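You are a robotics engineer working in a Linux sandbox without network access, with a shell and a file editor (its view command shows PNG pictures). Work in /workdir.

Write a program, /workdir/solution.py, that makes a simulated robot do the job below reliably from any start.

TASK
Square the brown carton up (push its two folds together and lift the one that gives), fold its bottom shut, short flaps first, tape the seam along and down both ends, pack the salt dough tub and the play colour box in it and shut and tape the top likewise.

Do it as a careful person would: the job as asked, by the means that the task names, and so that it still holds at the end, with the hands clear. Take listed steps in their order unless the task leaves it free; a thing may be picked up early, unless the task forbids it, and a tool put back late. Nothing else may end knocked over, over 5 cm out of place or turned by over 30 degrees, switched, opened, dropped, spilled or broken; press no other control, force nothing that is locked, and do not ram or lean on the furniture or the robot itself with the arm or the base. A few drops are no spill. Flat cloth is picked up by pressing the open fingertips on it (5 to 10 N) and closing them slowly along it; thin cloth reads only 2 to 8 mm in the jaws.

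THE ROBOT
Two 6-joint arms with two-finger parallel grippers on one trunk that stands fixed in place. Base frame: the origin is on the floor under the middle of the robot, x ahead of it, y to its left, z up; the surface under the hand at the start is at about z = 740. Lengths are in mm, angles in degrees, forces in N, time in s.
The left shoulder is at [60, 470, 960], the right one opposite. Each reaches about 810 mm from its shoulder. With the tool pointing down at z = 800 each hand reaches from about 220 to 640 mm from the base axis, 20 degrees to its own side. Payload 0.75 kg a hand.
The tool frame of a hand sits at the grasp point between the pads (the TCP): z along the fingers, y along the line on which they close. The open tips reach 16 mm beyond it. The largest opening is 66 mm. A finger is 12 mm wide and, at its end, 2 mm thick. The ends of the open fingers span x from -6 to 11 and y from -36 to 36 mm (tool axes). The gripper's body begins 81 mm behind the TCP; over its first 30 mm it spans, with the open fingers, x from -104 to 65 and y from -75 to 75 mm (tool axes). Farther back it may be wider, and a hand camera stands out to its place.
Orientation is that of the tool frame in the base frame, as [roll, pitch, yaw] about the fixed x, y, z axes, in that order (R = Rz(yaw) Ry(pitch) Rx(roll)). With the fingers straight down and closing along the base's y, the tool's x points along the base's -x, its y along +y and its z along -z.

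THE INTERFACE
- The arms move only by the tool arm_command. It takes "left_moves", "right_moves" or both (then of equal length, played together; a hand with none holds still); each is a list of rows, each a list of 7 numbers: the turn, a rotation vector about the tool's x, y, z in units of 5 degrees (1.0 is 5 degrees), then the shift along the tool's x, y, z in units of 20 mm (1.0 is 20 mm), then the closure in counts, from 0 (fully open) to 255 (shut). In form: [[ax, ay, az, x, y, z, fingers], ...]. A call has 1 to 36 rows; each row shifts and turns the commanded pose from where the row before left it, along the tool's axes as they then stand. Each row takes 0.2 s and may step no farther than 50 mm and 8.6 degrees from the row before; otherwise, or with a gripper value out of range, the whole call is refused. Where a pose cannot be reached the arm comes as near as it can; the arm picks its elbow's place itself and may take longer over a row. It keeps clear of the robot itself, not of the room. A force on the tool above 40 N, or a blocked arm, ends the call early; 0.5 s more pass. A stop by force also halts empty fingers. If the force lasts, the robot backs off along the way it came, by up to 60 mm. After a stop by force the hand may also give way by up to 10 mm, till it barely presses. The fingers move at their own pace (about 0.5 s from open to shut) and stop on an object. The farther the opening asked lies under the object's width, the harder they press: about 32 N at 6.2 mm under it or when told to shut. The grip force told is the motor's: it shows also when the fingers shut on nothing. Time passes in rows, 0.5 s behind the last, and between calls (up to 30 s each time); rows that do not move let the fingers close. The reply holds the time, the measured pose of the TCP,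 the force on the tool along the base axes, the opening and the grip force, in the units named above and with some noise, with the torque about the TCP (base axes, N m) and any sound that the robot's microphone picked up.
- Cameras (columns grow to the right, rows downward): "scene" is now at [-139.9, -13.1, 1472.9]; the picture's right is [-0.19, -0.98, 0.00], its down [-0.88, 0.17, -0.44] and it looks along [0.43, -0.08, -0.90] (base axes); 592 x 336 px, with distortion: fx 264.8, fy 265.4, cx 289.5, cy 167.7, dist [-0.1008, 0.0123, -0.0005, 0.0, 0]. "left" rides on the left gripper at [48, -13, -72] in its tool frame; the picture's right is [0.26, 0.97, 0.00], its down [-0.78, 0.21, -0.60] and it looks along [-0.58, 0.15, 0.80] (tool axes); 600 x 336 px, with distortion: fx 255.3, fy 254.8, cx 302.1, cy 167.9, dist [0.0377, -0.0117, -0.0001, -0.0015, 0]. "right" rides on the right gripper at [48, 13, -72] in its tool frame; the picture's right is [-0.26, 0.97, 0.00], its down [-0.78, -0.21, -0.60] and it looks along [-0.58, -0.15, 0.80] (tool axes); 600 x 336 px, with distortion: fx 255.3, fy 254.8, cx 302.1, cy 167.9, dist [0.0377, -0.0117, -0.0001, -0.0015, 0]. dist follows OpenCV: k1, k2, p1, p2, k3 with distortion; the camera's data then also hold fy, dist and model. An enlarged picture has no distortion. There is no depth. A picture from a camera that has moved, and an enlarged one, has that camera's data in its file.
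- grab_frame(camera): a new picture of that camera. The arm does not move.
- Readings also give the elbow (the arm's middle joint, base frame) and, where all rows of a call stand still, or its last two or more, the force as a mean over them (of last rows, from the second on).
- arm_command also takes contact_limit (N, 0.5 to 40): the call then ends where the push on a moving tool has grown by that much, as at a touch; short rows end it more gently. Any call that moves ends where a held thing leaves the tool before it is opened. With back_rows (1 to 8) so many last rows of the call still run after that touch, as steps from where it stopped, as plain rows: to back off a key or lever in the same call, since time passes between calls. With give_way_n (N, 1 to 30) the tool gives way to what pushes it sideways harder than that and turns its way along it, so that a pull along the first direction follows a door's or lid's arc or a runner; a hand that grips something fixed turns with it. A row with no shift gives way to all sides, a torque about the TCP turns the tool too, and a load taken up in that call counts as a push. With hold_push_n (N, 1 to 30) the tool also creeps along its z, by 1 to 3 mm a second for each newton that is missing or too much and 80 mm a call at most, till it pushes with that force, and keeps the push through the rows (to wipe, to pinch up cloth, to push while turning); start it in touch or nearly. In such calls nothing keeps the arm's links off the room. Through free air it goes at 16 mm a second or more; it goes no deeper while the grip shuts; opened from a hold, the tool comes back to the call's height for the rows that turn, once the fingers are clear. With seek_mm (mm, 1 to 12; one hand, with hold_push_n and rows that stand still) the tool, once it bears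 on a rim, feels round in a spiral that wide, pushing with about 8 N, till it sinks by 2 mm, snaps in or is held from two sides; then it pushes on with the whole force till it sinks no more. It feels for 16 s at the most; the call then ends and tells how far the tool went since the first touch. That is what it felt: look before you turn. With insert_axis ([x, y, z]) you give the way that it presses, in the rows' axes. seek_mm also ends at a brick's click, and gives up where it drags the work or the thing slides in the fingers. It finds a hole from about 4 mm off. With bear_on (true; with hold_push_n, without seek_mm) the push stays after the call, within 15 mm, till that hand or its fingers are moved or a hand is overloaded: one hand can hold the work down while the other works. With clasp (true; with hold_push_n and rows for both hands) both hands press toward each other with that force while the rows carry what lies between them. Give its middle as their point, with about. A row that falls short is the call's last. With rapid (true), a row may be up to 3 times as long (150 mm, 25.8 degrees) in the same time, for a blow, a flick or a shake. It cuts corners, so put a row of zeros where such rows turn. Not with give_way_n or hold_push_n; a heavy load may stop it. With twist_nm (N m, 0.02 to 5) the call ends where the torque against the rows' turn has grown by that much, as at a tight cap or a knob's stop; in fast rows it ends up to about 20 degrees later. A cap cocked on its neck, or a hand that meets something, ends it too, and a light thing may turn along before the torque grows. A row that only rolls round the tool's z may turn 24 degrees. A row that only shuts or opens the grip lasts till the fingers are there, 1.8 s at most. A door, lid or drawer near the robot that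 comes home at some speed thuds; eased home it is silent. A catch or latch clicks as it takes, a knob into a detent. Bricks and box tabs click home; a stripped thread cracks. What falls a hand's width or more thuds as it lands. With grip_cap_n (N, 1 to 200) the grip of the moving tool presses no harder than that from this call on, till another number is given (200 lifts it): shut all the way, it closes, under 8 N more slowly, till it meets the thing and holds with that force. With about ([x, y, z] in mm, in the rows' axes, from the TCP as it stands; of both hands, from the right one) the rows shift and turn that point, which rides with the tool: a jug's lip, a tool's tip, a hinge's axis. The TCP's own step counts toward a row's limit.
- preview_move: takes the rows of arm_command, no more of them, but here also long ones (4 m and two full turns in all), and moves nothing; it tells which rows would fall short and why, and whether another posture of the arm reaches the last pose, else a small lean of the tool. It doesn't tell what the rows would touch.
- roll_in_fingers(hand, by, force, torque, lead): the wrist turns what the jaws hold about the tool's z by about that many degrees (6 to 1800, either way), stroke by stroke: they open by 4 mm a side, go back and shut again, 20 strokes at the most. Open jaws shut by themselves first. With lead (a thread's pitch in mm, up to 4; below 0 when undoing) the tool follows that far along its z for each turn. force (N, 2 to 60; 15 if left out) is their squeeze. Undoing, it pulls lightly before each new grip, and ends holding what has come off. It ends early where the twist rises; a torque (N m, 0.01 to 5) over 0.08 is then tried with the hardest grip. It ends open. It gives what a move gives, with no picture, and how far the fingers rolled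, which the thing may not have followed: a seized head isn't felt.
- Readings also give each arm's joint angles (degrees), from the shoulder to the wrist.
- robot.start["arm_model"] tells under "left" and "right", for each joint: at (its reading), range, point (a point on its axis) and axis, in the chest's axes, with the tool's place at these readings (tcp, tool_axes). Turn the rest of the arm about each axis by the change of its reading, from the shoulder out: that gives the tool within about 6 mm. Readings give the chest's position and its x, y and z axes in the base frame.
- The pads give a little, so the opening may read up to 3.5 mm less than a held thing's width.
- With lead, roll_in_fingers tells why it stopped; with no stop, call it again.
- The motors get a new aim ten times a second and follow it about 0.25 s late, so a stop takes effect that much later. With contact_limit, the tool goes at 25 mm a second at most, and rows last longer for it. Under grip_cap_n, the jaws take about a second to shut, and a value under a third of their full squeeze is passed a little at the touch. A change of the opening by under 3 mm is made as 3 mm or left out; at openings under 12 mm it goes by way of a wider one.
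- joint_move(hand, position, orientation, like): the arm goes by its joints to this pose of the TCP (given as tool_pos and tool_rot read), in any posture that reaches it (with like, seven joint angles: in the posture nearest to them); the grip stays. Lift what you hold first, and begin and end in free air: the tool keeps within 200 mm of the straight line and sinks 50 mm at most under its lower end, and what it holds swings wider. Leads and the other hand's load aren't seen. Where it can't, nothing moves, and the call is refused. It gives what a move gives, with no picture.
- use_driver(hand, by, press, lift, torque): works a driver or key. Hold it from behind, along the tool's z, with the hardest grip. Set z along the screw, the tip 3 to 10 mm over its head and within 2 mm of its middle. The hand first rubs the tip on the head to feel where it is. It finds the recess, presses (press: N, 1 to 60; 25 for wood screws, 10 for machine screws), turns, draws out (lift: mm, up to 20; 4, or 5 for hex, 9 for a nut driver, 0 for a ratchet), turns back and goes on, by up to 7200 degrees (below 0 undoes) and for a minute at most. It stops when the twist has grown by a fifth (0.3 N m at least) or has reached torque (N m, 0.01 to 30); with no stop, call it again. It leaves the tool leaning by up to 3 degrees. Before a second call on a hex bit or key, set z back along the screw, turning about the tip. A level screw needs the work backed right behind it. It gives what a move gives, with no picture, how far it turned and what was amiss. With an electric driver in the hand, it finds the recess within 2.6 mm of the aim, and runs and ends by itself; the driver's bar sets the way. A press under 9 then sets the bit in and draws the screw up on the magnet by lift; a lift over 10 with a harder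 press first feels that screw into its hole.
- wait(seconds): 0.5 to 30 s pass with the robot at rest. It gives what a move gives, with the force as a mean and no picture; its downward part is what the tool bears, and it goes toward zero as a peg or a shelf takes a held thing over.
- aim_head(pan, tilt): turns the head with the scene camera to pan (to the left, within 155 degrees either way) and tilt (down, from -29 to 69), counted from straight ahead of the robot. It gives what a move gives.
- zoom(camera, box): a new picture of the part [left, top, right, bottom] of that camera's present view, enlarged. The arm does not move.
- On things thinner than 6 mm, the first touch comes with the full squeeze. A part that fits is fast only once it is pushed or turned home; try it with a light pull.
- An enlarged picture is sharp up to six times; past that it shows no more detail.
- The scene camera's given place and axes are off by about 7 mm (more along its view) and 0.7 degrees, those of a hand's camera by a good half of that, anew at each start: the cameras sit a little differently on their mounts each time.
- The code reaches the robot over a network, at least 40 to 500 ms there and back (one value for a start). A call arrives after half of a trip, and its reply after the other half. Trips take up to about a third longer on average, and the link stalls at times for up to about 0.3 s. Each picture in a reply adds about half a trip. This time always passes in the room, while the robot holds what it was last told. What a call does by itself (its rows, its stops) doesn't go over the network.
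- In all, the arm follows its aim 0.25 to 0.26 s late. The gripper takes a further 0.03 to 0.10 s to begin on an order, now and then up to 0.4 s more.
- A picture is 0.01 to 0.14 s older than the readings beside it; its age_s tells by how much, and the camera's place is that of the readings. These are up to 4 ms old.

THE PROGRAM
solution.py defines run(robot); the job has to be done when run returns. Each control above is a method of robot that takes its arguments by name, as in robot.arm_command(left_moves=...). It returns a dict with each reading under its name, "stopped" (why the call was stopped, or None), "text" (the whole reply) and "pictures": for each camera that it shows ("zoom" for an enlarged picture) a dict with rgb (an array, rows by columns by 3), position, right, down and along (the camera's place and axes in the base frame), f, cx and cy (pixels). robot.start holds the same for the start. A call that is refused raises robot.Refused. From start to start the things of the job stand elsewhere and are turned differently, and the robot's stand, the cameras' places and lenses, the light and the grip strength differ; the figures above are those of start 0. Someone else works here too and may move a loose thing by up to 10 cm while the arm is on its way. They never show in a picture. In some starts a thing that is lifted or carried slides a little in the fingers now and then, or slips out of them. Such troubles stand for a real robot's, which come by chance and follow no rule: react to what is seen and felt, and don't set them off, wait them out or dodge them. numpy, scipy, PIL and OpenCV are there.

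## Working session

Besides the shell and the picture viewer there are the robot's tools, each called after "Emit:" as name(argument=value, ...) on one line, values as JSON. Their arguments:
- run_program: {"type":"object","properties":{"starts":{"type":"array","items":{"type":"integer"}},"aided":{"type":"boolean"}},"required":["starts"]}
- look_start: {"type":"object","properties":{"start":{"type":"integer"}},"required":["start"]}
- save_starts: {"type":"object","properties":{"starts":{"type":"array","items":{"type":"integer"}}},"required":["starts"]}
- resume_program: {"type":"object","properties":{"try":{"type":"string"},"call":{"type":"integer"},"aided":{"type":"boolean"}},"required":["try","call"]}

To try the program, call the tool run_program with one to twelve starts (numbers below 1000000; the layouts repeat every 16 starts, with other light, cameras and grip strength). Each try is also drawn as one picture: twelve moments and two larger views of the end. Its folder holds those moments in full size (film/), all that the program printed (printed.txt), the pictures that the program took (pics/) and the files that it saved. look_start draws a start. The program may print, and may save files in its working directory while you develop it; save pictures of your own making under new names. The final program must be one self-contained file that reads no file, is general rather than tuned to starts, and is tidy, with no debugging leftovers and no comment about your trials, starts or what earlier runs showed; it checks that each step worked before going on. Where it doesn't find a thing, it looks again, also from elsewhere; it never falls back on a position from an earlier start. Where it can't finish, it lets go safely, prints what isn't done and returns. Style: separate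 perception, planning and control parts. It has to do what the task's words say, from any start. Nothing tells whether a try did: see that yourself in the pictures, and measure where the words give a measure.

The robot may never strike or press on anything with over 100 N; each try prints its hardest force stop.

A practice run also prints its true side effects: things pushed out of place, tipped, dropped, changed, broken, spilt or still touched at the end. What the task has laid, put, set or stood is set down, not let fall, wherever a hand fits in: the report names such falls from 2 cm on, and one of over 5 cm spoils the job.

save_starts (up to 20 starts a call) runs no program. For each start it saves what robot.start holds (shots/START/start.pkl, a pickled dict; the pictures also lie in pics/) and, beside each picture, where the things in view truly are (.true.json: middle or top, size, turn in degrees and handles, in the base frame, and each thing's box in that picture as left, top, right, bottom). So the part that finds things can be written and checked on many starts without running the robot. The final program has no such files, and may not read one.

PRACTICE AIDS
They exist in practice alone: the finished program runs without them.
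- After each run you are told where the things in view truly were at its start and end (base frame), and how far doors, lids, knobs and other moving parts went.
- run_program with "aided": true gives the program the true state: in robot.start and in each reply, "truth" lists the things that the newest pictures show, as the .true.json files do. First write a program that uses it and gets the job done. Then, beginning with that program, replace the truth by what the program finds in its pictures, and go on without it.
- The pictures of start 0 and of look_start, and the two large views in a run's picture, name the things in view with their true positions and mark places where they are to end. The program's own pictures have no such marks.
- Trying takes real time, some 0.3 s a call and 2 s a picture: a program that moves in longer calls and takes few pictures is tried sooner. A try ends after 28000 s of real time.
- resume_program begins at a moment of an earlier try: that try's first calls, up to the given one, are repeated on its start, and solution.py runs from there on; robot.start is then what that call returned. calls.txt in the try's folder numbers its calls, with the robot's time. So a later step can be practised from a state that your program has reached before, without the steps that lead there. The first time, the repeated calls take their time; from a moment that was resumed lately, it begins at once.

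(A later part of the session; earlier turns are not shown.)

```bash
cd /workdir; cat src/e_sight.py; cat src/g_plan.py
```

```text
# ======================================================================== perception: colours and outlines

PALETTE = {'table': (0, 0), 'grey': (0.13, -0.08), 'card': (0.36, -0.47), 'roll': (0.56, -0.92),
           'yellow': (0.22, -0.98), 'red': (1.2, -0.25), 'purple': (0.52, 0.57), 'blue': (-0.63, 0.55)}
ZONES = {'left': block((220, -100, TABLE), (700, 480, TABLE)), 'middle': block((180, -440, TABLE), (740, 220, TABLE)),
         'right': block((220, -760, TABLE), (720, -180, TABLE))}
BEHIND = block((480, -340, TABLE), (800, 120, TABLE + 60))


def tint(rgb):
    """Red and blue against green, and brightness, all as logarithms."""
    light = np.log(np.asarray(rgb, np.float32) + 4)
    return np.stack([light[..., 0] - light[..., 1], light[..., 2] - light[..., 1], light.max(-1)], -1)


def tints(view, table):
    """The tint of each pixel against that of the table."""
    return tint(cv2.GaussianBlur(view.rgb.astype(np.float32), (0, 0), 0.9)) - table


def table_tint(views):
    """The tint of the table top, which is the bluest of what fills much of it."""
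    grid = np.stack(np.meshgrid(np.arange(290, 500, 6), np.arange(-450, 450, 6), TABLE), -1).reshape(-1, 3)
    samples = []
    for view in views:
        pixels = view.project(grid).round().astype(int)
        pixels = pixels[(pixels >= 0).all(1) & (pixels < view.size).all(1)]
        samples.append(tint(cv2.blur(view.rgb, (3, 3))[pixels[:, 1], pixels[:, 0]]))
    samples = np.vstack(samples)
    samples = samples[samples[:, 2] > np.percentile(samples[:, 2], 90) - 0.45]
    blueness = samples[:, 1] - samples[:, 0]
    return np.median(samples[blueness > np.percentile(blueness, 85) - 0.1], axis=0)


class Evidence:
    """For each pixel of a view, how far it speaks for (1) or against (-1) a thing of some colours being there."""

    def __init__(self, view, table, colours, neutral=()):
        seen = tints(view, table)
        distance = {name: np.hypot(seen[..., 0] - u, seen[..., 1] - v) for name, (u, v) in PALETTE.items()}
        nearest = lambda names: np.min([distance[name] for name in names], axis=0)
        own, other = nearest(colours), nearest([name for name in PALETTE if name not in colours])
        self.view, self.weights = view, np.clip(2 * (other - own) / (other + own), -1, 1)
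        self.weights[(seen[..., 2] < -0.55) & (nearest(('grey', 'table')) < np.minimum(own, 0.25))] = 0
        if neutral:
            self.weights[nearest(neutral) <= np.minimum(own, other)] = 0

    def outline(self, solids):
        """The weights round the solids' outline, and a mask of the outline within them."""
        corners = [self.view.project(solid) for solid in solids]
        low = np.clip(np.floor(np.vstack(corners).min(0)), 0, self.view.size - 1).astype(int)
        high = np.clip(np.ceil(np.vstack(corners).max(0)), 0, self.view.size - 1).astype(int) + 1
        window = self.weights[low[1]:high[1], low[0]:high[0]]
        mask = np.zeros(window.shape, np.uint8)
        for points in corners:
            hull = cv2.convexHull(np.clip((points - low) * 16, -1e5, 1e5).round().astype(np.int32))
            cv2.fillConvexPoly(mask, hull, 1, cv2.LINE_8, 4)
        return window, mask.view(bool)

    def score(self, solids):
        window, mask = self.outline(solids)
        return float(window[mask].sum())

    def share(self, solids):
        """The shares of the solids' outline that speak for and against them."""
        window, mask = self.outline(solids)
        inside = window[mask] if mask.any() else np.zeros(1)
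        return float((inside > 0.2).mean()), float((inside < -0.2).mean())

    def fill_print(self, size, near=None):
        """Take no notice of specks of other colours, up to this size in mm."""
        point = self.view.at_height(self.view.size / 2, TABLE)[0] if near is None else near
        distance = (point - self.view.pose.p) @ self.view.pose.R[:, 2]
        width = 2 * int(size * self.view.focal[0] / np.clip(distance, 90, 1000) / 2) + 3
        self.weights = cv2.morphologyEx(self.weights, cv2.MORPH_CLOSE,
                                        cv2.getStructuringElement(cv2.MORPH_ELLIPSE, (width, width)))

    def overrule(self, solids, weight):
        window, mask = self.outline(solids)
        window[mask] = weight

    def discount(self, backdrop):
        """Take no notice of the colour where an earlier view from the same place showed it already."""
        mapping = backdrop.view.matrix() @ backdrop.view.pose.R.T @ self.view.pose.R @ np.linalg.inv(self.view.matrix())
        before = cv2.warpPerspective(cv2.dilate(backdrop.weights, np.ones((3, 3))), mapping, self.weights.shape[::-1],
                                     flags=cv2.WARP_INVERSE_MAP | cv2.INTER_LINEAR, borderValue=-1)
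        self.weights[(before > -0.2) & (self.weights > 0)] = 0

    def blobs(self, z, least_area):
        """Where the patches of the colour lie, if they are at height z and as large as that (in mm2)."""
        count, _, stats, centres = cv2.connectedComponentsWithStats((self.weights > 0.3).astype(np.uint8))
        places = self.view.at_height(centres[1:], z) if count > 1 else np.zeros((0, 3))
        areas = stats[1:, cv2.CC_STAT_AREA] * (np.linalg.norm(places - self.view.pose.p, axis=1) / self.view.focal[0]) ** 2
        return places[areas > least_area]


def best_fit(score, starts, steps, rounds=2):
    """The values near the best of the starts that score the highest."""
    values, steps = np.array(max(starts, key=score), float), np.asarray(steps, float)
    for size in 0.4 ** np.arange(rounds):
        simplex = np.vstack([np.zeros(len(steps)), np.eye(len(steps))]) * size
        values = values + steps * minimize(
            lambda change: -score(values + steps * change), simplex[0], method='Nelder-Mead',
            options=dict(initial_simplex=simplex - size / 3, xatol=0.02, fatol=1e9, adaptive=len(steps) > 3)).x
    return values


def locate(thing, view, table, near=None):
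    """The likeliest place of a thing on the table in one view, and whether it truly shows there."""
    evidence = Evidence(view, table, thing.colours)
    if thing.printed:
        evidence.fill_print(22, near and near(0, 0, BOX_SIZE[2]))
    count = 3 if thing.symmetry else 2
    marks = lambda values: placed(upright(*values), thing.marks)
    if near is None:
        starts = [(*(place - about_z(yaw) @ thing.anchor)[:2], yaw)[:count]
                  for place in evidence.blobs(TABLE + thing.anchor[2], 800) if 150 < place[0] < 750
                  for yaw in (np.arange(-0.5, 0.5, 1 / 24) * thing.symmetry if thing.symmetry else [0])]
    else:
        starts = [(*near.p[:2], heading(near))[:count]]
    if not starts:
        return None, False
    values = best_fit(lambda values: evidence.score(marks(values)), starts, [12, 12, 8][:count], rounds=3)
    shown, against = evidence.share(marks(values))
    return upright(*values), shown > 0.45 and against < 0.22


class TableMap:
    """Where things other than the job's own stand on the table, where its near edge is and where the leaflets begin."""

    CELL, CORNER, SHAPE = 4.0, vec(100, -760), (175, 350)

    def __init__(self, views, table, own_solids):
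        grid = np.moveaxis(np.indices(self.SHAPE), 0, -1) * self.CELL + self.CORNER
        taken = np.ones(self.SHAPE, np.uint8)
        for view in views:
            seen = tints(view, table)
            own = np.zeros(seen.shape[:2], np.uint8)
            for solid in own_solids:
                cv2.fillConvexPoly(own, cv2.convexHull(view.project(solid).round().astype(np.int32)), 1)
            bare = (np.hypot(seen[..., 0], seen[..., 1]) < 0.075) & (seen[..., 2] > -0.85)
            bare |= cv2.dilate(own, np.ones((13, 13), np.uint8)) > 0
            pixels = view.project(np.dstack([grid, np.full(self.SHAPE, TABLE)])).round().astype(int)
            shown = (pixels >= 0).all(-1) & (pixels < view.size).all(-1)
            taken[shown] = ~bare[pixels[shown, 1], pixels[shown, 0]]
        taken = cv2.morphologyEx(taken, cv2.MORPH_OPEN, np.ones((3, 3), np.uint8))
        x, y = grid[:, 0, 0], grid[0, :, 1]
        self.edge = float(np.percentile(x[np.argmin(taken[:, abs(y) < 300], axis=0)], 70))
        taken[x < self.edge + 16] = 0
        boards = cv2.morphologyEx(cv2.morphologyEx(taken, cv2.MORPH_CLOSE, np.ones((5, 5), np.uint8)), cv2.MORPH_OPEN,
                                  np.ones((20, 40), np.uint8)) * (x[:, None] > 440)
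        self.taken, self.back_line = taken, np.where(boards.any(0), x[np.argmax(boards, axis=0)], x[-1])

    def cells(self, points):
        index = np.round((np.asarray(points)[..., :2] - self.CORNER) / self.CELL).astype(int)
        return np.clip(index, 0, np.array(self.SHAPE) - 1)

    def back(self, low, high):
        """The nearest x at which a leaflet begins between two values of y."""
        first, last = self.cells([(0, low), (0, high)])[:, 1]
        return float(self.back_line[first:last + 1].min())


# ======================================================================== perception: looking

class Eyes:
    """Takes pictures and finds the job's things in them."""

    def __init__(self, rig):
        self.rig, self.calibration, self.tints = rig, Calibration(), {}
        self.overview = self.backdrop = None

    def shot(self, camera, box=None):
        """The camera's name, its picture as the robot tells it, and the told joint angles of its arm."""
        if box is None:
            picture = self.rig.call('grab_frame', camera=camera)['pictures'][camera]
        else:
            picture = self.rig.call('zoom', camera=camera, box=[int(v) for v in box])['pictures']['zoom']
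        arm = self.rig.arms.get(camera)
        return camera, View(picture), arm and arm.measured_joints() - arm.zero

    def corrected(self, shot):
        camera, view, q = shot
        view = copy(view)
        view.pose = self.calibration.camera(camera, view.pose, q)
        return view

    def calibrate(self, shots):
        """Learn the joints' zeros, the cameras' places and the colour of the light. False if too little was seen."""
        sightings = self.calibration.fit(shots)
        for camera in ('scene', *HANDS):
            chosen = [i for i, shot in enumerate(shots) if shot[0] == camera]
            if sightings[chosen].sum() < 100:
                return False
            self.tints[camera] = table_tint([self.corrected(shots[i]) for i in chosen])
        self.overview = self.view('scene')
        return True

    def view(self, camera):
        return self.corrected(self.shot(camera))

    def zoom(self, solids, margin=12):
        """An enlarged view from the head that takes in these solids."""
        pixels, size = self.overview.project(np.vstack(solids)), self.overview.size
        scale = np.clip(((np.ptp(pixels, axis=0) + 2 * margin) / size).max(), 1 / 6, 1)
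        low = np.clip((pixels.min(0) + pixels.max(0) - size * scale) / 2, 0, size * (1 - scale))
        return self.corrected(self.shot('scene', [*low, *(low + size * scale)]))

    def find(self, thing, camera='scene', near=None):
        """Where a thing stands on the table; None if this camera does not show it."""
        table = self.tints[camera]
        if camera != 'scene':
            place, shows = locate(thing, self.view(camera), table, near)
            return place if shows else None
        for zone in [None] * (near is not None) + sorted(ZONES, key=lambda name: name != thing.zone):
            place = locate(thing, self.zoom([ZONES[zone]], 0), table)[0] if zone else near
            if place is not None:
                place, shows = locate(thing, self.zoom(placed(place, thing.body)), table, place)
                if shows:
                    return place
        return None

    def fit(self, shape, starts, steps, colours=('card',), neutral=()):
        """The values of a shape that fit the head's view the best; None if the shape does not show."""
        view = self.zoom([solid for start in starts for solid in shape(*start)], 22)
        evidence = Evidence(view, self.tints['scene'], colours, neutral)
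        evidence.discount(self.backdrop)
        values = best_fit(lambda values: evidence.score(shape(*values)), starts, steps, rounds=3)
        shown, against = evidence.share(shape(*values))
        return values if shown > 0.45 and against < 0.12 else None

    def tube(self, near):
        """The place of the lying carton and the angle that its walls are raised by."""
        shape = lambda x, y, yaw, angle: placed(upright(x, y, yaw), lying_tube(np.clip(angle, 0, 135)))
        starts = [(near.p[0], near.p[1] + dy, heading(near), angle) for dy in range(-60, 61, 20) for angle in range(2, 120, 11)]
        values = self.fit(shape, starts, (12, 12, 6, 10))
        return (None, None) if values is None else (upright(*values[:3]), np.clip(values[3], 0, 135))

    def carton(self, near, upper, lower):
        """The place of the standing carton's middle, with its upper and lower flaps at these angles."""
        place = lambda x, y, yaw: upright(x, y, yaw, TABLE + (LID if lower == SHUT_END else RIM))
        starts = [(near.p[0] + dx, near.p[1] + dy, heading(near) + yaw, 0)
                  for dx, dy, yaw in product((-25, 0, 25), (-25, 0, 25), (-15, 0, 15))]
        values = self.fit(lambda x, y, yaw, skew: placed(place(x, y, yaw), carton_parts(upper, lower, np.clip(skew, -9, 9))),
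                          starts, (12, 12, 6, 4))
        return None if values is None else place(*values[:3])

    def note_backdrop(self, table_map):
        """Remember where the leaflets behind the work are printed in the carton's colour."""
        self.backdrop = Evidence(self.zoom([BEHIND], 0), self.tints['scene'], ['card'])
        self.backdrop.overrule([block((0, -900, TABLE), (table_map.back(-250, 0) + 4, 900, TABLE))], -1)

    def table_map(self, places):
        own = [solid for thing, place in places.items() for solid in placed(place, thing.body)]
        views = [self.view('scene')] + [self.zoom([ZONES[zone]], 0) for zone in ('middle', 'left')]
        return TableMap(views, self.tints['scene'], own)


# ======================================================================== planning

PLATFORM_EDGE, PLATFORM_TOP = 176.0, 833.0
LEAFLET_SLOPE, CLUTTER_TOP = 0.51, TABLE + 78
HOVER = 85 * Z
REST = {'left': at((330, 340, 990), DOWN), 'right': at((330, -400, 990), DOWN)}
ASIDE = vec(-25, -25, 110, 0, 90, -25)
VIEWPOINTS = np.array([[58, 36, 53, -15, 72, 104], [82, 14, 98, -47, 54, 130], [82, 27, 110, -108, 77, -96],
                       [80, 2, 123, -72, 74, -7], [53, 31, 50, -18, 98, 13], [21, -12, 127, 55, 46, -30],
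                       [25, 7, 133, 115, 46, -23], [33, 7, 125, 98, 25, -59]], float)


def posture(hand, q):
    """The tool's pose at joint angles given for the right arm, mirrored for the left."""
    return forward(hand, q * MIRROR[hand])[0]


def stance(yaw, tilt):
    """Fingers down, closing across the direction yaw, their tips ahead of the wrist along it by tilt."""
    return about_z(yaw) @ about_y(-tilt) @ DOWN


def hand_corners(opening):
    """The corners of the gripper's rail, of its two cameras and of the fingers' bulges, in the tool frame."""
    half = opening / 2 + 23
    return np.vstack([block((-25, -75, -100), (25, 75, -69)), block((-104, -21, -120), (-40, 21, -81)),
                      block((35, -25, -88), (65, 25, -62)), block((-18, -half, -29), (18, half, -20))])


def rim(solids):
    """Points all round the footprint of some solids."""
    hull = cv2.convexHull(np.vstack(solids)[:, :2].astype(np.float32))[:, 0].astype(float)
    return np.vstack([np.linspace(a, b, int(np.linalg.norm(b - a) / 12) + 1, endpoint=False)
                      for a, b in zip(hull, np.roll(hull, 1, axis=0))])


class Room:
    """The free space over the table, with some of the job's things standing on it."""

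    def __init__(self, table_map, places):
        self.map, self.edge = table_map, table_map.edge
        taken = table_map.taken.copy()
        for thing, place in places.items():
            for solid in placed(place, thing.body):
                cv2.fillConvexPoly(taken, cv2.convexHull(table_map.cells(solid)[:, ::-1].astype(np.int32)), 1)
        self.distance = table_map.CELL * (cv2.distanceTransform(1 - taken, cv2.DIST_L2, 5)
                                          - cv2.distanceTransform(taken, cv2.DIST_L2, 5))

    def gap(self, points):
        """How far points on the table lie from what stands there."""
        cells = self.map.cells(points)
        return self.distance[cells[..., 0], cells[..., 1]]

    def clearance(self, points):
        """How near the nearest of these points in the air comes to the table, the platform, a leaflet or a thing."""
        x, _, z = points.T
        leaflet = self.map.back_line[self.map.cells(points)[:, 1]] + LEAFLET_SLOPE * (z - TABLE) - x
        return min((z - TABLE).min(), np.maximum(x - PLATFORM_EDGE, z - PLATFORM_TOP).min(), leaflet.min(),
                   np.maximum(self.gap(points), z - CLUTTER_TOP).min())

    def ease(self, hand, poses, opening=66):
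        """How comfortably a hand takes these poses; below zero it cannot."""
        margins = [25.0]
        for pose in poses:
            margins += [1.5 * (joint_margin(hand, pose) - 6), self.clearance(placed(pose, [hand_corners(opening)])[0])]
        return min(margins)


def grips(thing, place, tilts):
    """The tool poses that take the tub or the box from above."""
    yaws = range(0, 360, 20) if thing is TUB else heading(place) + vec(0, 180)
    height = 42 if thing is TUB else 27
    return [(tilt, at(place(0, 0, height), stance(yaw, tilt))) for tilt in tilts for yaw in yaws]


def best_grip(room, hand, thing, place, tilts=(0, 20, -20, 35)):
    """The ease, tilt and tool pose of the best grip of this hand on a thing."""
    def merit(grip):
        tilt, pose = grip
        ease = room.ease(hand, [pose, pose + HOVER])
        return ease - 0.2 * abs(tilt) - (0.03 * abs(inverse(hand, pose)[5]) if ease > 0 else 0)
    tilt, pose = max(grips(thing, place, tilts), key=merit)
    return room.ease(hand, [pose, pose + HOVER]), tilt, pose


class Stations:
    """Where the carton is squared up, where it is folded and taped, and where it is packed."""

    def __init__(self, room, gun):
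        beside_gun = np.vstack(placed(gun, GUN.body))[:, 1].max() + 310
        y = np.clip(beside_gun, -80, 15)
        self.squaring = upright(min(400, room.map.back(y - 240, y + 100) - 135), y)
        self.taping = upright(min(max(350, room.edge + 88), room.map.back(-250, 0) - 172), -125, 135)
        self.packing = upright(min(max(345, room.edge + 95), room.map.back(-70, 130) - 168), 30, 90)

    def spare(self, points):
        """How far points on the table lie from where the carton and the hands will work."""
        x, y = np.moveaxis(points[..., :2] - self.squaring.p[:2], -1, 0)
        return np.minimum.reduce([y - 185, np.maximum(y - 255, abs(x) - 30),
                                  np.maximum(y - 215, np.maximum(-x, x - 110)), points[..., 1] - self.packing.p[1] - 120])


def parking_margin(room, stations, thing, place):
    outline = rim(placed(place, thing.body))
    return min(room.gap(outline).min() - 8, stations.spare(outline).min(), outline[:, 0].min() - room.edge - 4)


def spots(room, stations, thing, place, midway=False):
    """Places to set a thing down, the best first: out of the way, or midway within both hands' reach."""
    grid = np.stack(np.meshgrid(np.arange(240, 560, 10.0), np.arange(-60, 370, 10.0)), -1).reshape(-1, 2)
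    ranked = []
    for yaw in ([0] if thing is TUB else [0, 45, 90, 135]):
        outline = grid[:, None] + rim(placed(upright(0, 0, yaw), thing.body))
        margin = np.minimum(room.gap(outline).min(1) - 8, outline[..., 0].min(1) - room.edge - 4)
        if midway:
            merit = np.minimum(margin, 15) - 0.15 * np.hypot(grid[:, 0] - 300, 2 * grid[:, 1])
        else:
            merit = (np.minimum(np.minimum(margin, stations.spare(outline).min(1)), 20)
                     - 0.02 * np.linalg.norm(grid - place.p[:2], axis=1) - 0.04 * abs(grid[:, 0] - 350))
        ranked += [(merit[i], *grid[i], yaw) for i in np.flatnonzero(margin > 0)]
    return [upright(*entry[1:]) for entry in sorted(ranked, reverse=True)[:60]]


def carrying_height(room, thing, start, end):
    """Just off the table where the way is free, else over all that stands on it."""
    way = np.linspace(start.p, end.p, 30)
    reach = np.linalg.norm(rim(thing.body), axis=1).max()
    return 18.0 if room.gap(way).min() > reach + 12 else CLUTTER_TOP - TABLE + 10


def sliding_route(room, start, goal):
    """Poses of the flat carton on its way to a goal, each nudged clear of what stands near."""
    centre = FLAT_CARTON.anchor * (1, 1, 0)
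    turning = wrap(heading(goal) - heading(start))
    count = int(max(np.linalg.norm(goal(centre) - start(centre)) / 25, abs(turning) / 6)) + 2
    nudges = np.array([(dx, dy, 0) for dx, dy in product(range(-60, 61, 6), repeat=2)], float)
    route, last = [], np.zeros(3)
    for share in np.arange(1, count + 1) / count:
        pose = at(start(centre) + (goal(centre) - start(centre)) * share, start.R @ about_z(turning * share), centre)
        gaps = room.gap(rim(placed(pose, FLAT_CARTON.body)) + nudges[:, None, :2]).min(1)
        merit = np.minimum(gaps, 14) - 0.1 * np.linalg.norm(nudges, axis=1) - 0.1 * np.linalg.norm(nudges - last, axis=1)
        last = nudges[np.argmax(merit)]
        route.append(pose + last)
    return route + [goal]


def sliding_grips(room, route):
    """The hands' poses on the flat carton, in its frame, that serve along a whole route: both hands', or the right one's."""
    def best(hand, y, yaws):
        def ease(grip):
            return room.ease(hand, [pose * grip + lift for pose in route[::2] + route[-1:] for lift in (0 * Z, 50 * Z)])
        grip = max((at((0, y, 9), stance(yaw, tilt)) for yaw in yaws for tilt in (0, 15, 28, 40)),
                   key=lambda grip: ease(grip) - 20 * grip.R[2, 2])
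        return grip if ease(grip) > 0 else None
    both = {'left': best('left', 50, range(-105, -10, 15)), 'right': best('right', -190, range(15, 110, 15))}
    if all(both.values()):
        return both
    alone = best('right', -70, range(-20, 100, 15))
    if alone is None:
        raise Failed('the flat carton lies out of reach')
    return {'right': alone}


def raised(angle):
    """How the top of the lying carton has moved, in its frame, when the side walls stand at angle."""
    return WIDTH * vec(0, -cosd(angle), sind(angle))


def fold_prop(place, y, z, angle):
    """The shut left hand at the lying carton's left fold, leaning away from walls that stand at angle."""
    return at(place(0, y, z), place.R @ turn((-np.interp(angle, (30, 75), (36, 45)), 0, 0)) @ DOWN)


def fold_lifter(place, angle, height, out, rise):
    """The open right hand with its outer fingertip at the right fold, which it meets at height while that lies flat."""
    below = np.interp(angle, (15, 45), (BOARD + raised(2)[2] - height, 5))
    point = vec(0, -LENGTH / 2 - 1 - 2.5 * sind(angle) - out, BOARD - below + rise) + raised(angle)
    return at(place(point), place.R @ turn((12, 0, 0)) @ stance(0, np.interp(angle, (30, 80), (0, 20))), OUTER)


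def top_presser(place, angle, rise):
    """The open right hand with its inner fingertip on top of the lying carton."""
    yaw, lean, pitch = (np.interp(angle, (87, 100, 125), values) for values in ((0, 0, 30), (3, -6, -6), (20, 25, 35)))
    R = place.R @ about_z(yaw) @ turn((lean, 0, 0)) @ stance(0, pitch)
    return at(place(vec(-6, -38, 2 * BOARD + rise) + raised(angle)), R, INNER)


def flap_pinch():
    """The right hand's pose on the long flap at -y of the standing carton, in the carton's frame."""
    return at((-15, -WIDTH / 2 - BOARD / 2, HEIGHT / 2 + 39), about_y(-25) @ DOWN)


def as_standing(place):
    """The frame that the squared, lying carton has when it stands, its end toward the robot being the upper one."""
    return place * Pose((0, 0, WIDTH / 2 + BOARD), np.column_stack([Y, -Z, -X]))


def raising_route(place, goal):
    """Poses of the carton as it is turned up about its far edge and drawn in toward a goal."""
    lying, edge = as_standing(place), place(RIM, 0, 0)
    route = [lying.turned(place.R @ Y * angle, edge) + place.R @ vec(-back, -0.9 * angle, 3 + 0.1 * angle)
             for angle, back in ((15, 30), (30, 77), (50, 150), (70, 192), (90, 235))]
    return route + [goal + 12 * Z]


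def leaning(carton, along, across, closing):
    """Fingers down with the wrist leaning toward the carton's +x by along and its +y by across; closing is in its axes."""
    return carton.R @ frame(-vec(np.tan(np.radians(along)), np.tan(np.radians(across)), 1), closing)


def short_flap(side, angle, reach, across):
    """Where a fingertip bears on the short flap at the carton's +x or -x end, and the way that it pushes."""
    normal = vec(side * cosd(angle), 0, sind(angle))
    hinge = vec(side * LENGTH / 2, across, HEIGHT / 2 - 3)
    return hinge + reach * vec(-side * sind(angle), 0, cosd(angle)) + (4.2 + 0.8 * cosd(angle)) * normal, -normal


def long_flap(side, angle, reach, along):
    """Where a fingertip bears on the long flap at the carton's +y or -y side, and the way that it pushes."""
    normal = vec(0, side * cosd(angle), sind(angle))
    hinge = vec(along, side * WIDTH / 2, HEIGHT / 2 + 1)
    return hinge + reach * vec(0, -side * sind(angle), cosd(angle)) + 5.5 * normal, -normal
```

```bash
cd /workdir; cat dev/b.sh dev/dbg2.py dev/hooks.py dev/ed.py dev/l.sh dev/m.sh
```

```text
#!/bin/bash
# build the debugging version: b.sh ["run-prefixes" ck|- -] [until]; an experiment(job) or extra hooks may be given in $X (a file)
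cd /workdir; st=""; if [ -n "$1" ] && [ "$1" != - ]; then for p in $1; do for d in runs/$p*; do [ -f $d/ck_$2.txt ] || continue; read n s < $d/ck_$2.txt; st="$st $s"; echo -n "$(basename $d):$n  "; done; done; echo; fi
{ cat src/a_base.py src/d_things.py src/c_calibration.py src/e_sight.py $(ls src/f_*.py 2>/dev/null) src/g_plan.py src/b_control.py src/h_job.py dev/dbg2.py dev/hooks.py $X; echo "STATE='$st'.split()"; echo "UNTIL=${3:-None}"; } > solution.py; python3 -m pyflakes solution.py 2>/dev/null | grep -v "unable to detect\|redefinition\|imported but"; python3 -m py_compile solution.py


# ---- debugging layer (development only)
import pickle as _pk, base64 as _b64, zlib as _zl, time as _time, traceback as _tb, sys as _sys
np.set_printoptions(precision=1,suppress=True,linewidth=200)
LOG=open('log.txt','w'); TRUTH={}; D=dict(calls=0,clock=0,n=0,job=None)
def log(*a): print(*a,file=LOG,flush=True)
_call=Rig.call
def _logged(self,name,**kw):
    D['calls']+=1
    r=_call(self,name,**kw); D['clock']=r.get('clock',D['clock'])
    for t in r.get('truth') or []: TRUTH[t['name']]=t
    tch=r.get('stopped') and "row's line" in r['stopped'] and any(_sys._getframe(k).f_code.co_name=='touch' for k in range(2,7))
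    notes=[l[:130] for l in r['text'].split('\n') if l and not l.startswith(('left_','right_','clock','chest','head','right joints','left joints','stops so far')) and name not in('zoom','grab_frame') and not tch]
    if notes: log('   !',D['calls'],_where(),*notes)
    return r
Rig.call=_logged
def _where():
    f=_sys._getframe(1)
    while f and not(isinstance(f.f_locals.get('self'),Job) and not f.f_code.co_name.startswith(('_','<'))): f=f.f_back
    return f and f'{f.f_code.co_name}:{f.f_lineno}'
def show(arm,tag='',F=None,t=TIP):
    F=F or Pose()
    log(f"{D['calls']} {tag} {arm.hand[0]}",F.inverse()(arm.point(t)),'err',F.R.T@(arm.point(t)-arm.aim(t)),'F',F.R.T@arm.force,'op',arm.opening)
def carton(tag=''):
    c=TRUTH.get('brown carton')
    log('   T',tag,c and (c['centre'],c['yaw'],c['tilt']),' '.join(''.join(w[0] for w in n.split()[2:])+'=%.0f'%t['now'] for n,t in sorted(TRUTH.items()) if 'now' in t and 'carton' in n and abs(t['now'])>.6 and 'back wall' not in n and 'right wall' not in n))
def draw(v,solids,img=None,col=(0,255,0)):
    img=v.rgb[:,:,::-1].copy() if img is None else img
    for s in solids: cv2.polylines(img,[cv2.convexHull((np.clip(v.project(s),-3e3,3e3)*16).round().astype(np.int32))],True,col,1,cv2.LINE_AA,4)
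    return img
def keep(name,img):
    cv2.imwrite(f"{D['calls']:04d}_{name}.png",img)
def peek(name,P,r=170):
    """a debugging picture round a point"""
    v=D['job'].eyes.zoom([block(np.array(P)-r*.7,np.array(P)+r*.7)],0); keep(name,v.rgb[:,:,::-1]); carton(name); return v
def wrap_fn(name,after):
    f=globals()[name]
    def g(*a,**k):
        r=f(*a,**k); after(r,*a,**k); return r
    globals()[name]=g
def _located(r,thing,view,table,near=None):
    if r[0] is None: return log('   locate',thing.name,'none')
    if near is None and view.pose.p[2]>1400: return
    t=TRUTH.get('red tape gun' if thing is GUN else thing.name); e=''
    if t: e=vec(*(r[0].p[:2]-t['centre'][:2]),wrap(heading(r[0])-t['yaw']-90*(thing is FLAT_CARTON),thing.symmetry or 1e-3))
    log(f"   {D['calls']} see {thing.name.split()[-1]} {'S' if view.pose.p[2]>1400 else 'H'}",vec(*r[0].p[:2],heading(r[0])),'' if r[1] else 'NO','err',e)
    keep(thing.name.split()[-1],draw(view,placed(r[0],thing.marks)))
wrap_fn('locate',_located)
def _pack(o,memo):
    if isinstance(o,Thing): return ('@thing',[k for k,v in globals().items() if v is o][0])
    if type(o).__name__ in globals() and type(o) is globals()[type(o).__name__] and hasattr(o,'__dict__') and type(o).__module__==Job.__module__:
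        if id(o) in memo: return ('@ref',id(o))
        memo.add(id(o)); return ('@obj',type(o).__name__,id(o),{k:_pack(v,memo) for k,v in o.__dict__.items() if k not in('robot','reply','readings')})
    if isinstance(o,dict): return ('@dict',[(_pack(k,memo),_pack(v,memo)) for k,v in o.items()])
    if isinstance(o,(list,tuple)): return ('@seq',isinstance(o,list),[_pack(v,memo) for v in o])
    return ('@raw',o)
def _unpack(p,memo):
    if p[0]=='@thing': return globals()[p[1]]
    if p[0]=='@ref': return memo[p[1]]
    if p[0]=='@obj':
        o=memo[p[2]]=object.__new__(globals()[p[1]])
        for k,v in p[3].items(): setattr(o,k,_unpack(v,memo))
        return o
    if p[0]=='@dict': return {_unpack(k,memo):_unpack(v,memo) for k,v in p[1]}
    if p[0]=='@seq': r=[_unpack(v,memo) for v in p[2]]; return r if p[1] else tuple(r)
    return p[1]
def checkpoint(name,index):
    D['job'].rig.call('wait',seconds=.5); D['job'].stamp=D['clock']
    open(f'ck_{name}.txt','w').write(f"{D['calls']} "+_b64.b64encode(_zl.compress(_pk.dumps((_pack(D['job'],set()),index,D['calls'],TRUTH)))).decode())
    log(f"== ck {name} call {D['calls']} t={D['clock']:.0f}")
def run(robot):
    index=0
    if STATE:
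        S=[_pk.loads(_zl.decompress(_b64.b64decode(s))) for s in STATE]
        p,index,D['calls'],T=min(S,key=lambda s:abs(s[0][3].get('stamp',(0,0))[1]-robot.start.get('clock',0))); TRUTH.update(T)
        job=_unpack(p,{}); job.rig.robot=robot; job.rig.reply=job.rig.readings=robot.start
    else: job=Job(robot)
    D['job']=job
    for t in robot.start.get('truth') or []: TRUTH[t['name']]=t
    try:
        if 'experiment' in globals(): experiment(job)
        else:
            for i,(name,step) in list(enumerate(job.steps()))[index:UNTIL]:
                step(); checkpoint(str(i+1),i+1)
        log('DONE',D['clock'])
    except Exception as e:
        log('CRASH',repr(e)[:300],[(f.name,f.lineno) for f in _tb.extract_tb(e.__traceback__) if f.filename.endswith('solution.py')][1:])
        try: keep('crash',job.eyes.view('scene').rgb[:,:,::-1]); carton('crash')
        except Exception: pass

_fit=Eyes.fit
def _fit2(self,shape,starts,steps,*a,**k):
    z=self.zoom; got=[]
    self.zoom=lambda *aa:(got.append(z(*aa)),got[-1])[1]
    try: r=_fit(self,shape,starts,steps,*a,**k)
    finally: del self.zoom
    name=_sys._getframe(1).f_code.co_name
    _pk.dump(_pack((got[0],self.tints,self.backdrop,dict(TRUTH),r),set()),open(f"{D['calls']:04d}_{name}.pkl",'wb'))
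    keep(name,draw(got[0],[] if r is None else shape(*r))); log(f"   {D['calls']} fit {name}",r,truebox()); carton()
    return r
Eyes.fit=_fit2
def truebox():
    if 'brown carton' not in TRUTH: return ''
    t=TRUTH['brown carton']
    if t['tilt']<45: return 'true',vec(*t['centre'][:2],wrap(t['yaw']+90,180))
    B=true_box(); return 'true',vec(*B.p,heading(B))
def true_box():
    T=lambda n:np.array(TRUTH['brown carton '+n]['centre'] if n else TRUTH['brown carton']['centre'])
    yaw=TRUTH['brown carton']['yaw']; a=vec(cosd(yaw),sind(yaw),0); a*=np.sign(a[1])
    b=np.cross(Z,a); f=T('')
    ins=np.array([t['centre'] for n,t in TRUTH.items() if n.endswith(' wall')]).mean(0); side=np.sign((ins-f)@b)
    return Pose(f+side*b*71.75,np.column_stack([a,b,Z]))
TRACE=set(); FRAME=[None]
_play=Rig.play
def _play2(self,moments,**k):
    r=_play(self,moments,**k); w=_where()
    if w and w.split(':')[0] in TRACE:
        F=FRAME[0] or Pose(); s=f"{D['calls']} :{w.split(':')[1]}"
        for a in moments[0]: s+=f" {a.hand[0].upper()}{F.inverse()(a.point()).round().astype(int)} e{(F.R.T@(a.point()-a.aim(TIP))).round().astype(int)} F{(F.R.T@a.force).round().astype(int)}"
        if 'truth' in self.reply: s+=' '+brief()
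        log(' '.join(s.split()).replace('[ ','['))
    return r
Rig.play=_play2
def brief():
    b=truebox(); return (str(b[1].round().astype(int)) if b else '')+' '+' '.join(''.join(w[0] for w in n.split()[2:])+'=%.0f'%t['now'] for n,t in sorted(TRUTH.items()) if 'now' in t and 'carton' in n and abs(t['now'])>2.5 and 'back wall' not in n and 'right wall' not in n)+(' tilt%d'%TRUTH['brown carton']['tilt'] if TRUTH['brown carton']['tilt'] not in(0,90) else '')
def sub(f,a,b,n=1):
    f='/workdir/'+f; s=open(f).read(); assert s.count(a)>=1,(f,a); open(f,'w').write(s.replace(a,b) if n==0 else s.replace(a,b,n))
def between(f,a,b,new):
    """replace from the first a up to (not including) the next b"""
    f='/workdir/'+f; s=open(f).read(); i=s.index(a); j=len(s) if b is None else s.index(b,i+len(a)); open(f,'w').write(s[:i]+new+s[j:])
#!/bin/bash
# logs of the last call's runs; l.sh [grep-v pattern]
cd /workdir; n=$(ls runs|tail -1|cut -c1-3); for d in runs/${n}_*; do echo "# $d"; grep -v -E "${1:-^zzz}" $d/log.txt | cut -c1-170 | tail -${N:-150}; done
#!/bin/bash
# montage of the last call's runs: m.sh cols scale globs...
cd /workdir; n=${R:-$(ls runs|tail -1|cut -c1-3)}; c=$1; s=$2; shift 2; python3 -c "import cv2,numpy as np; cv2.imwrite('view/m.png',np.zeros((8,8,3),'uint8'))"
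f=$(for d in runs/${n}*; do for g in "$@"; do ls $d/$g.png 2>/dev/null; done | sort -u; done | tail -${K:-24}); [ -n "$f" ] && python3 dev/mont.py view/m.png $c $s $f; true
```

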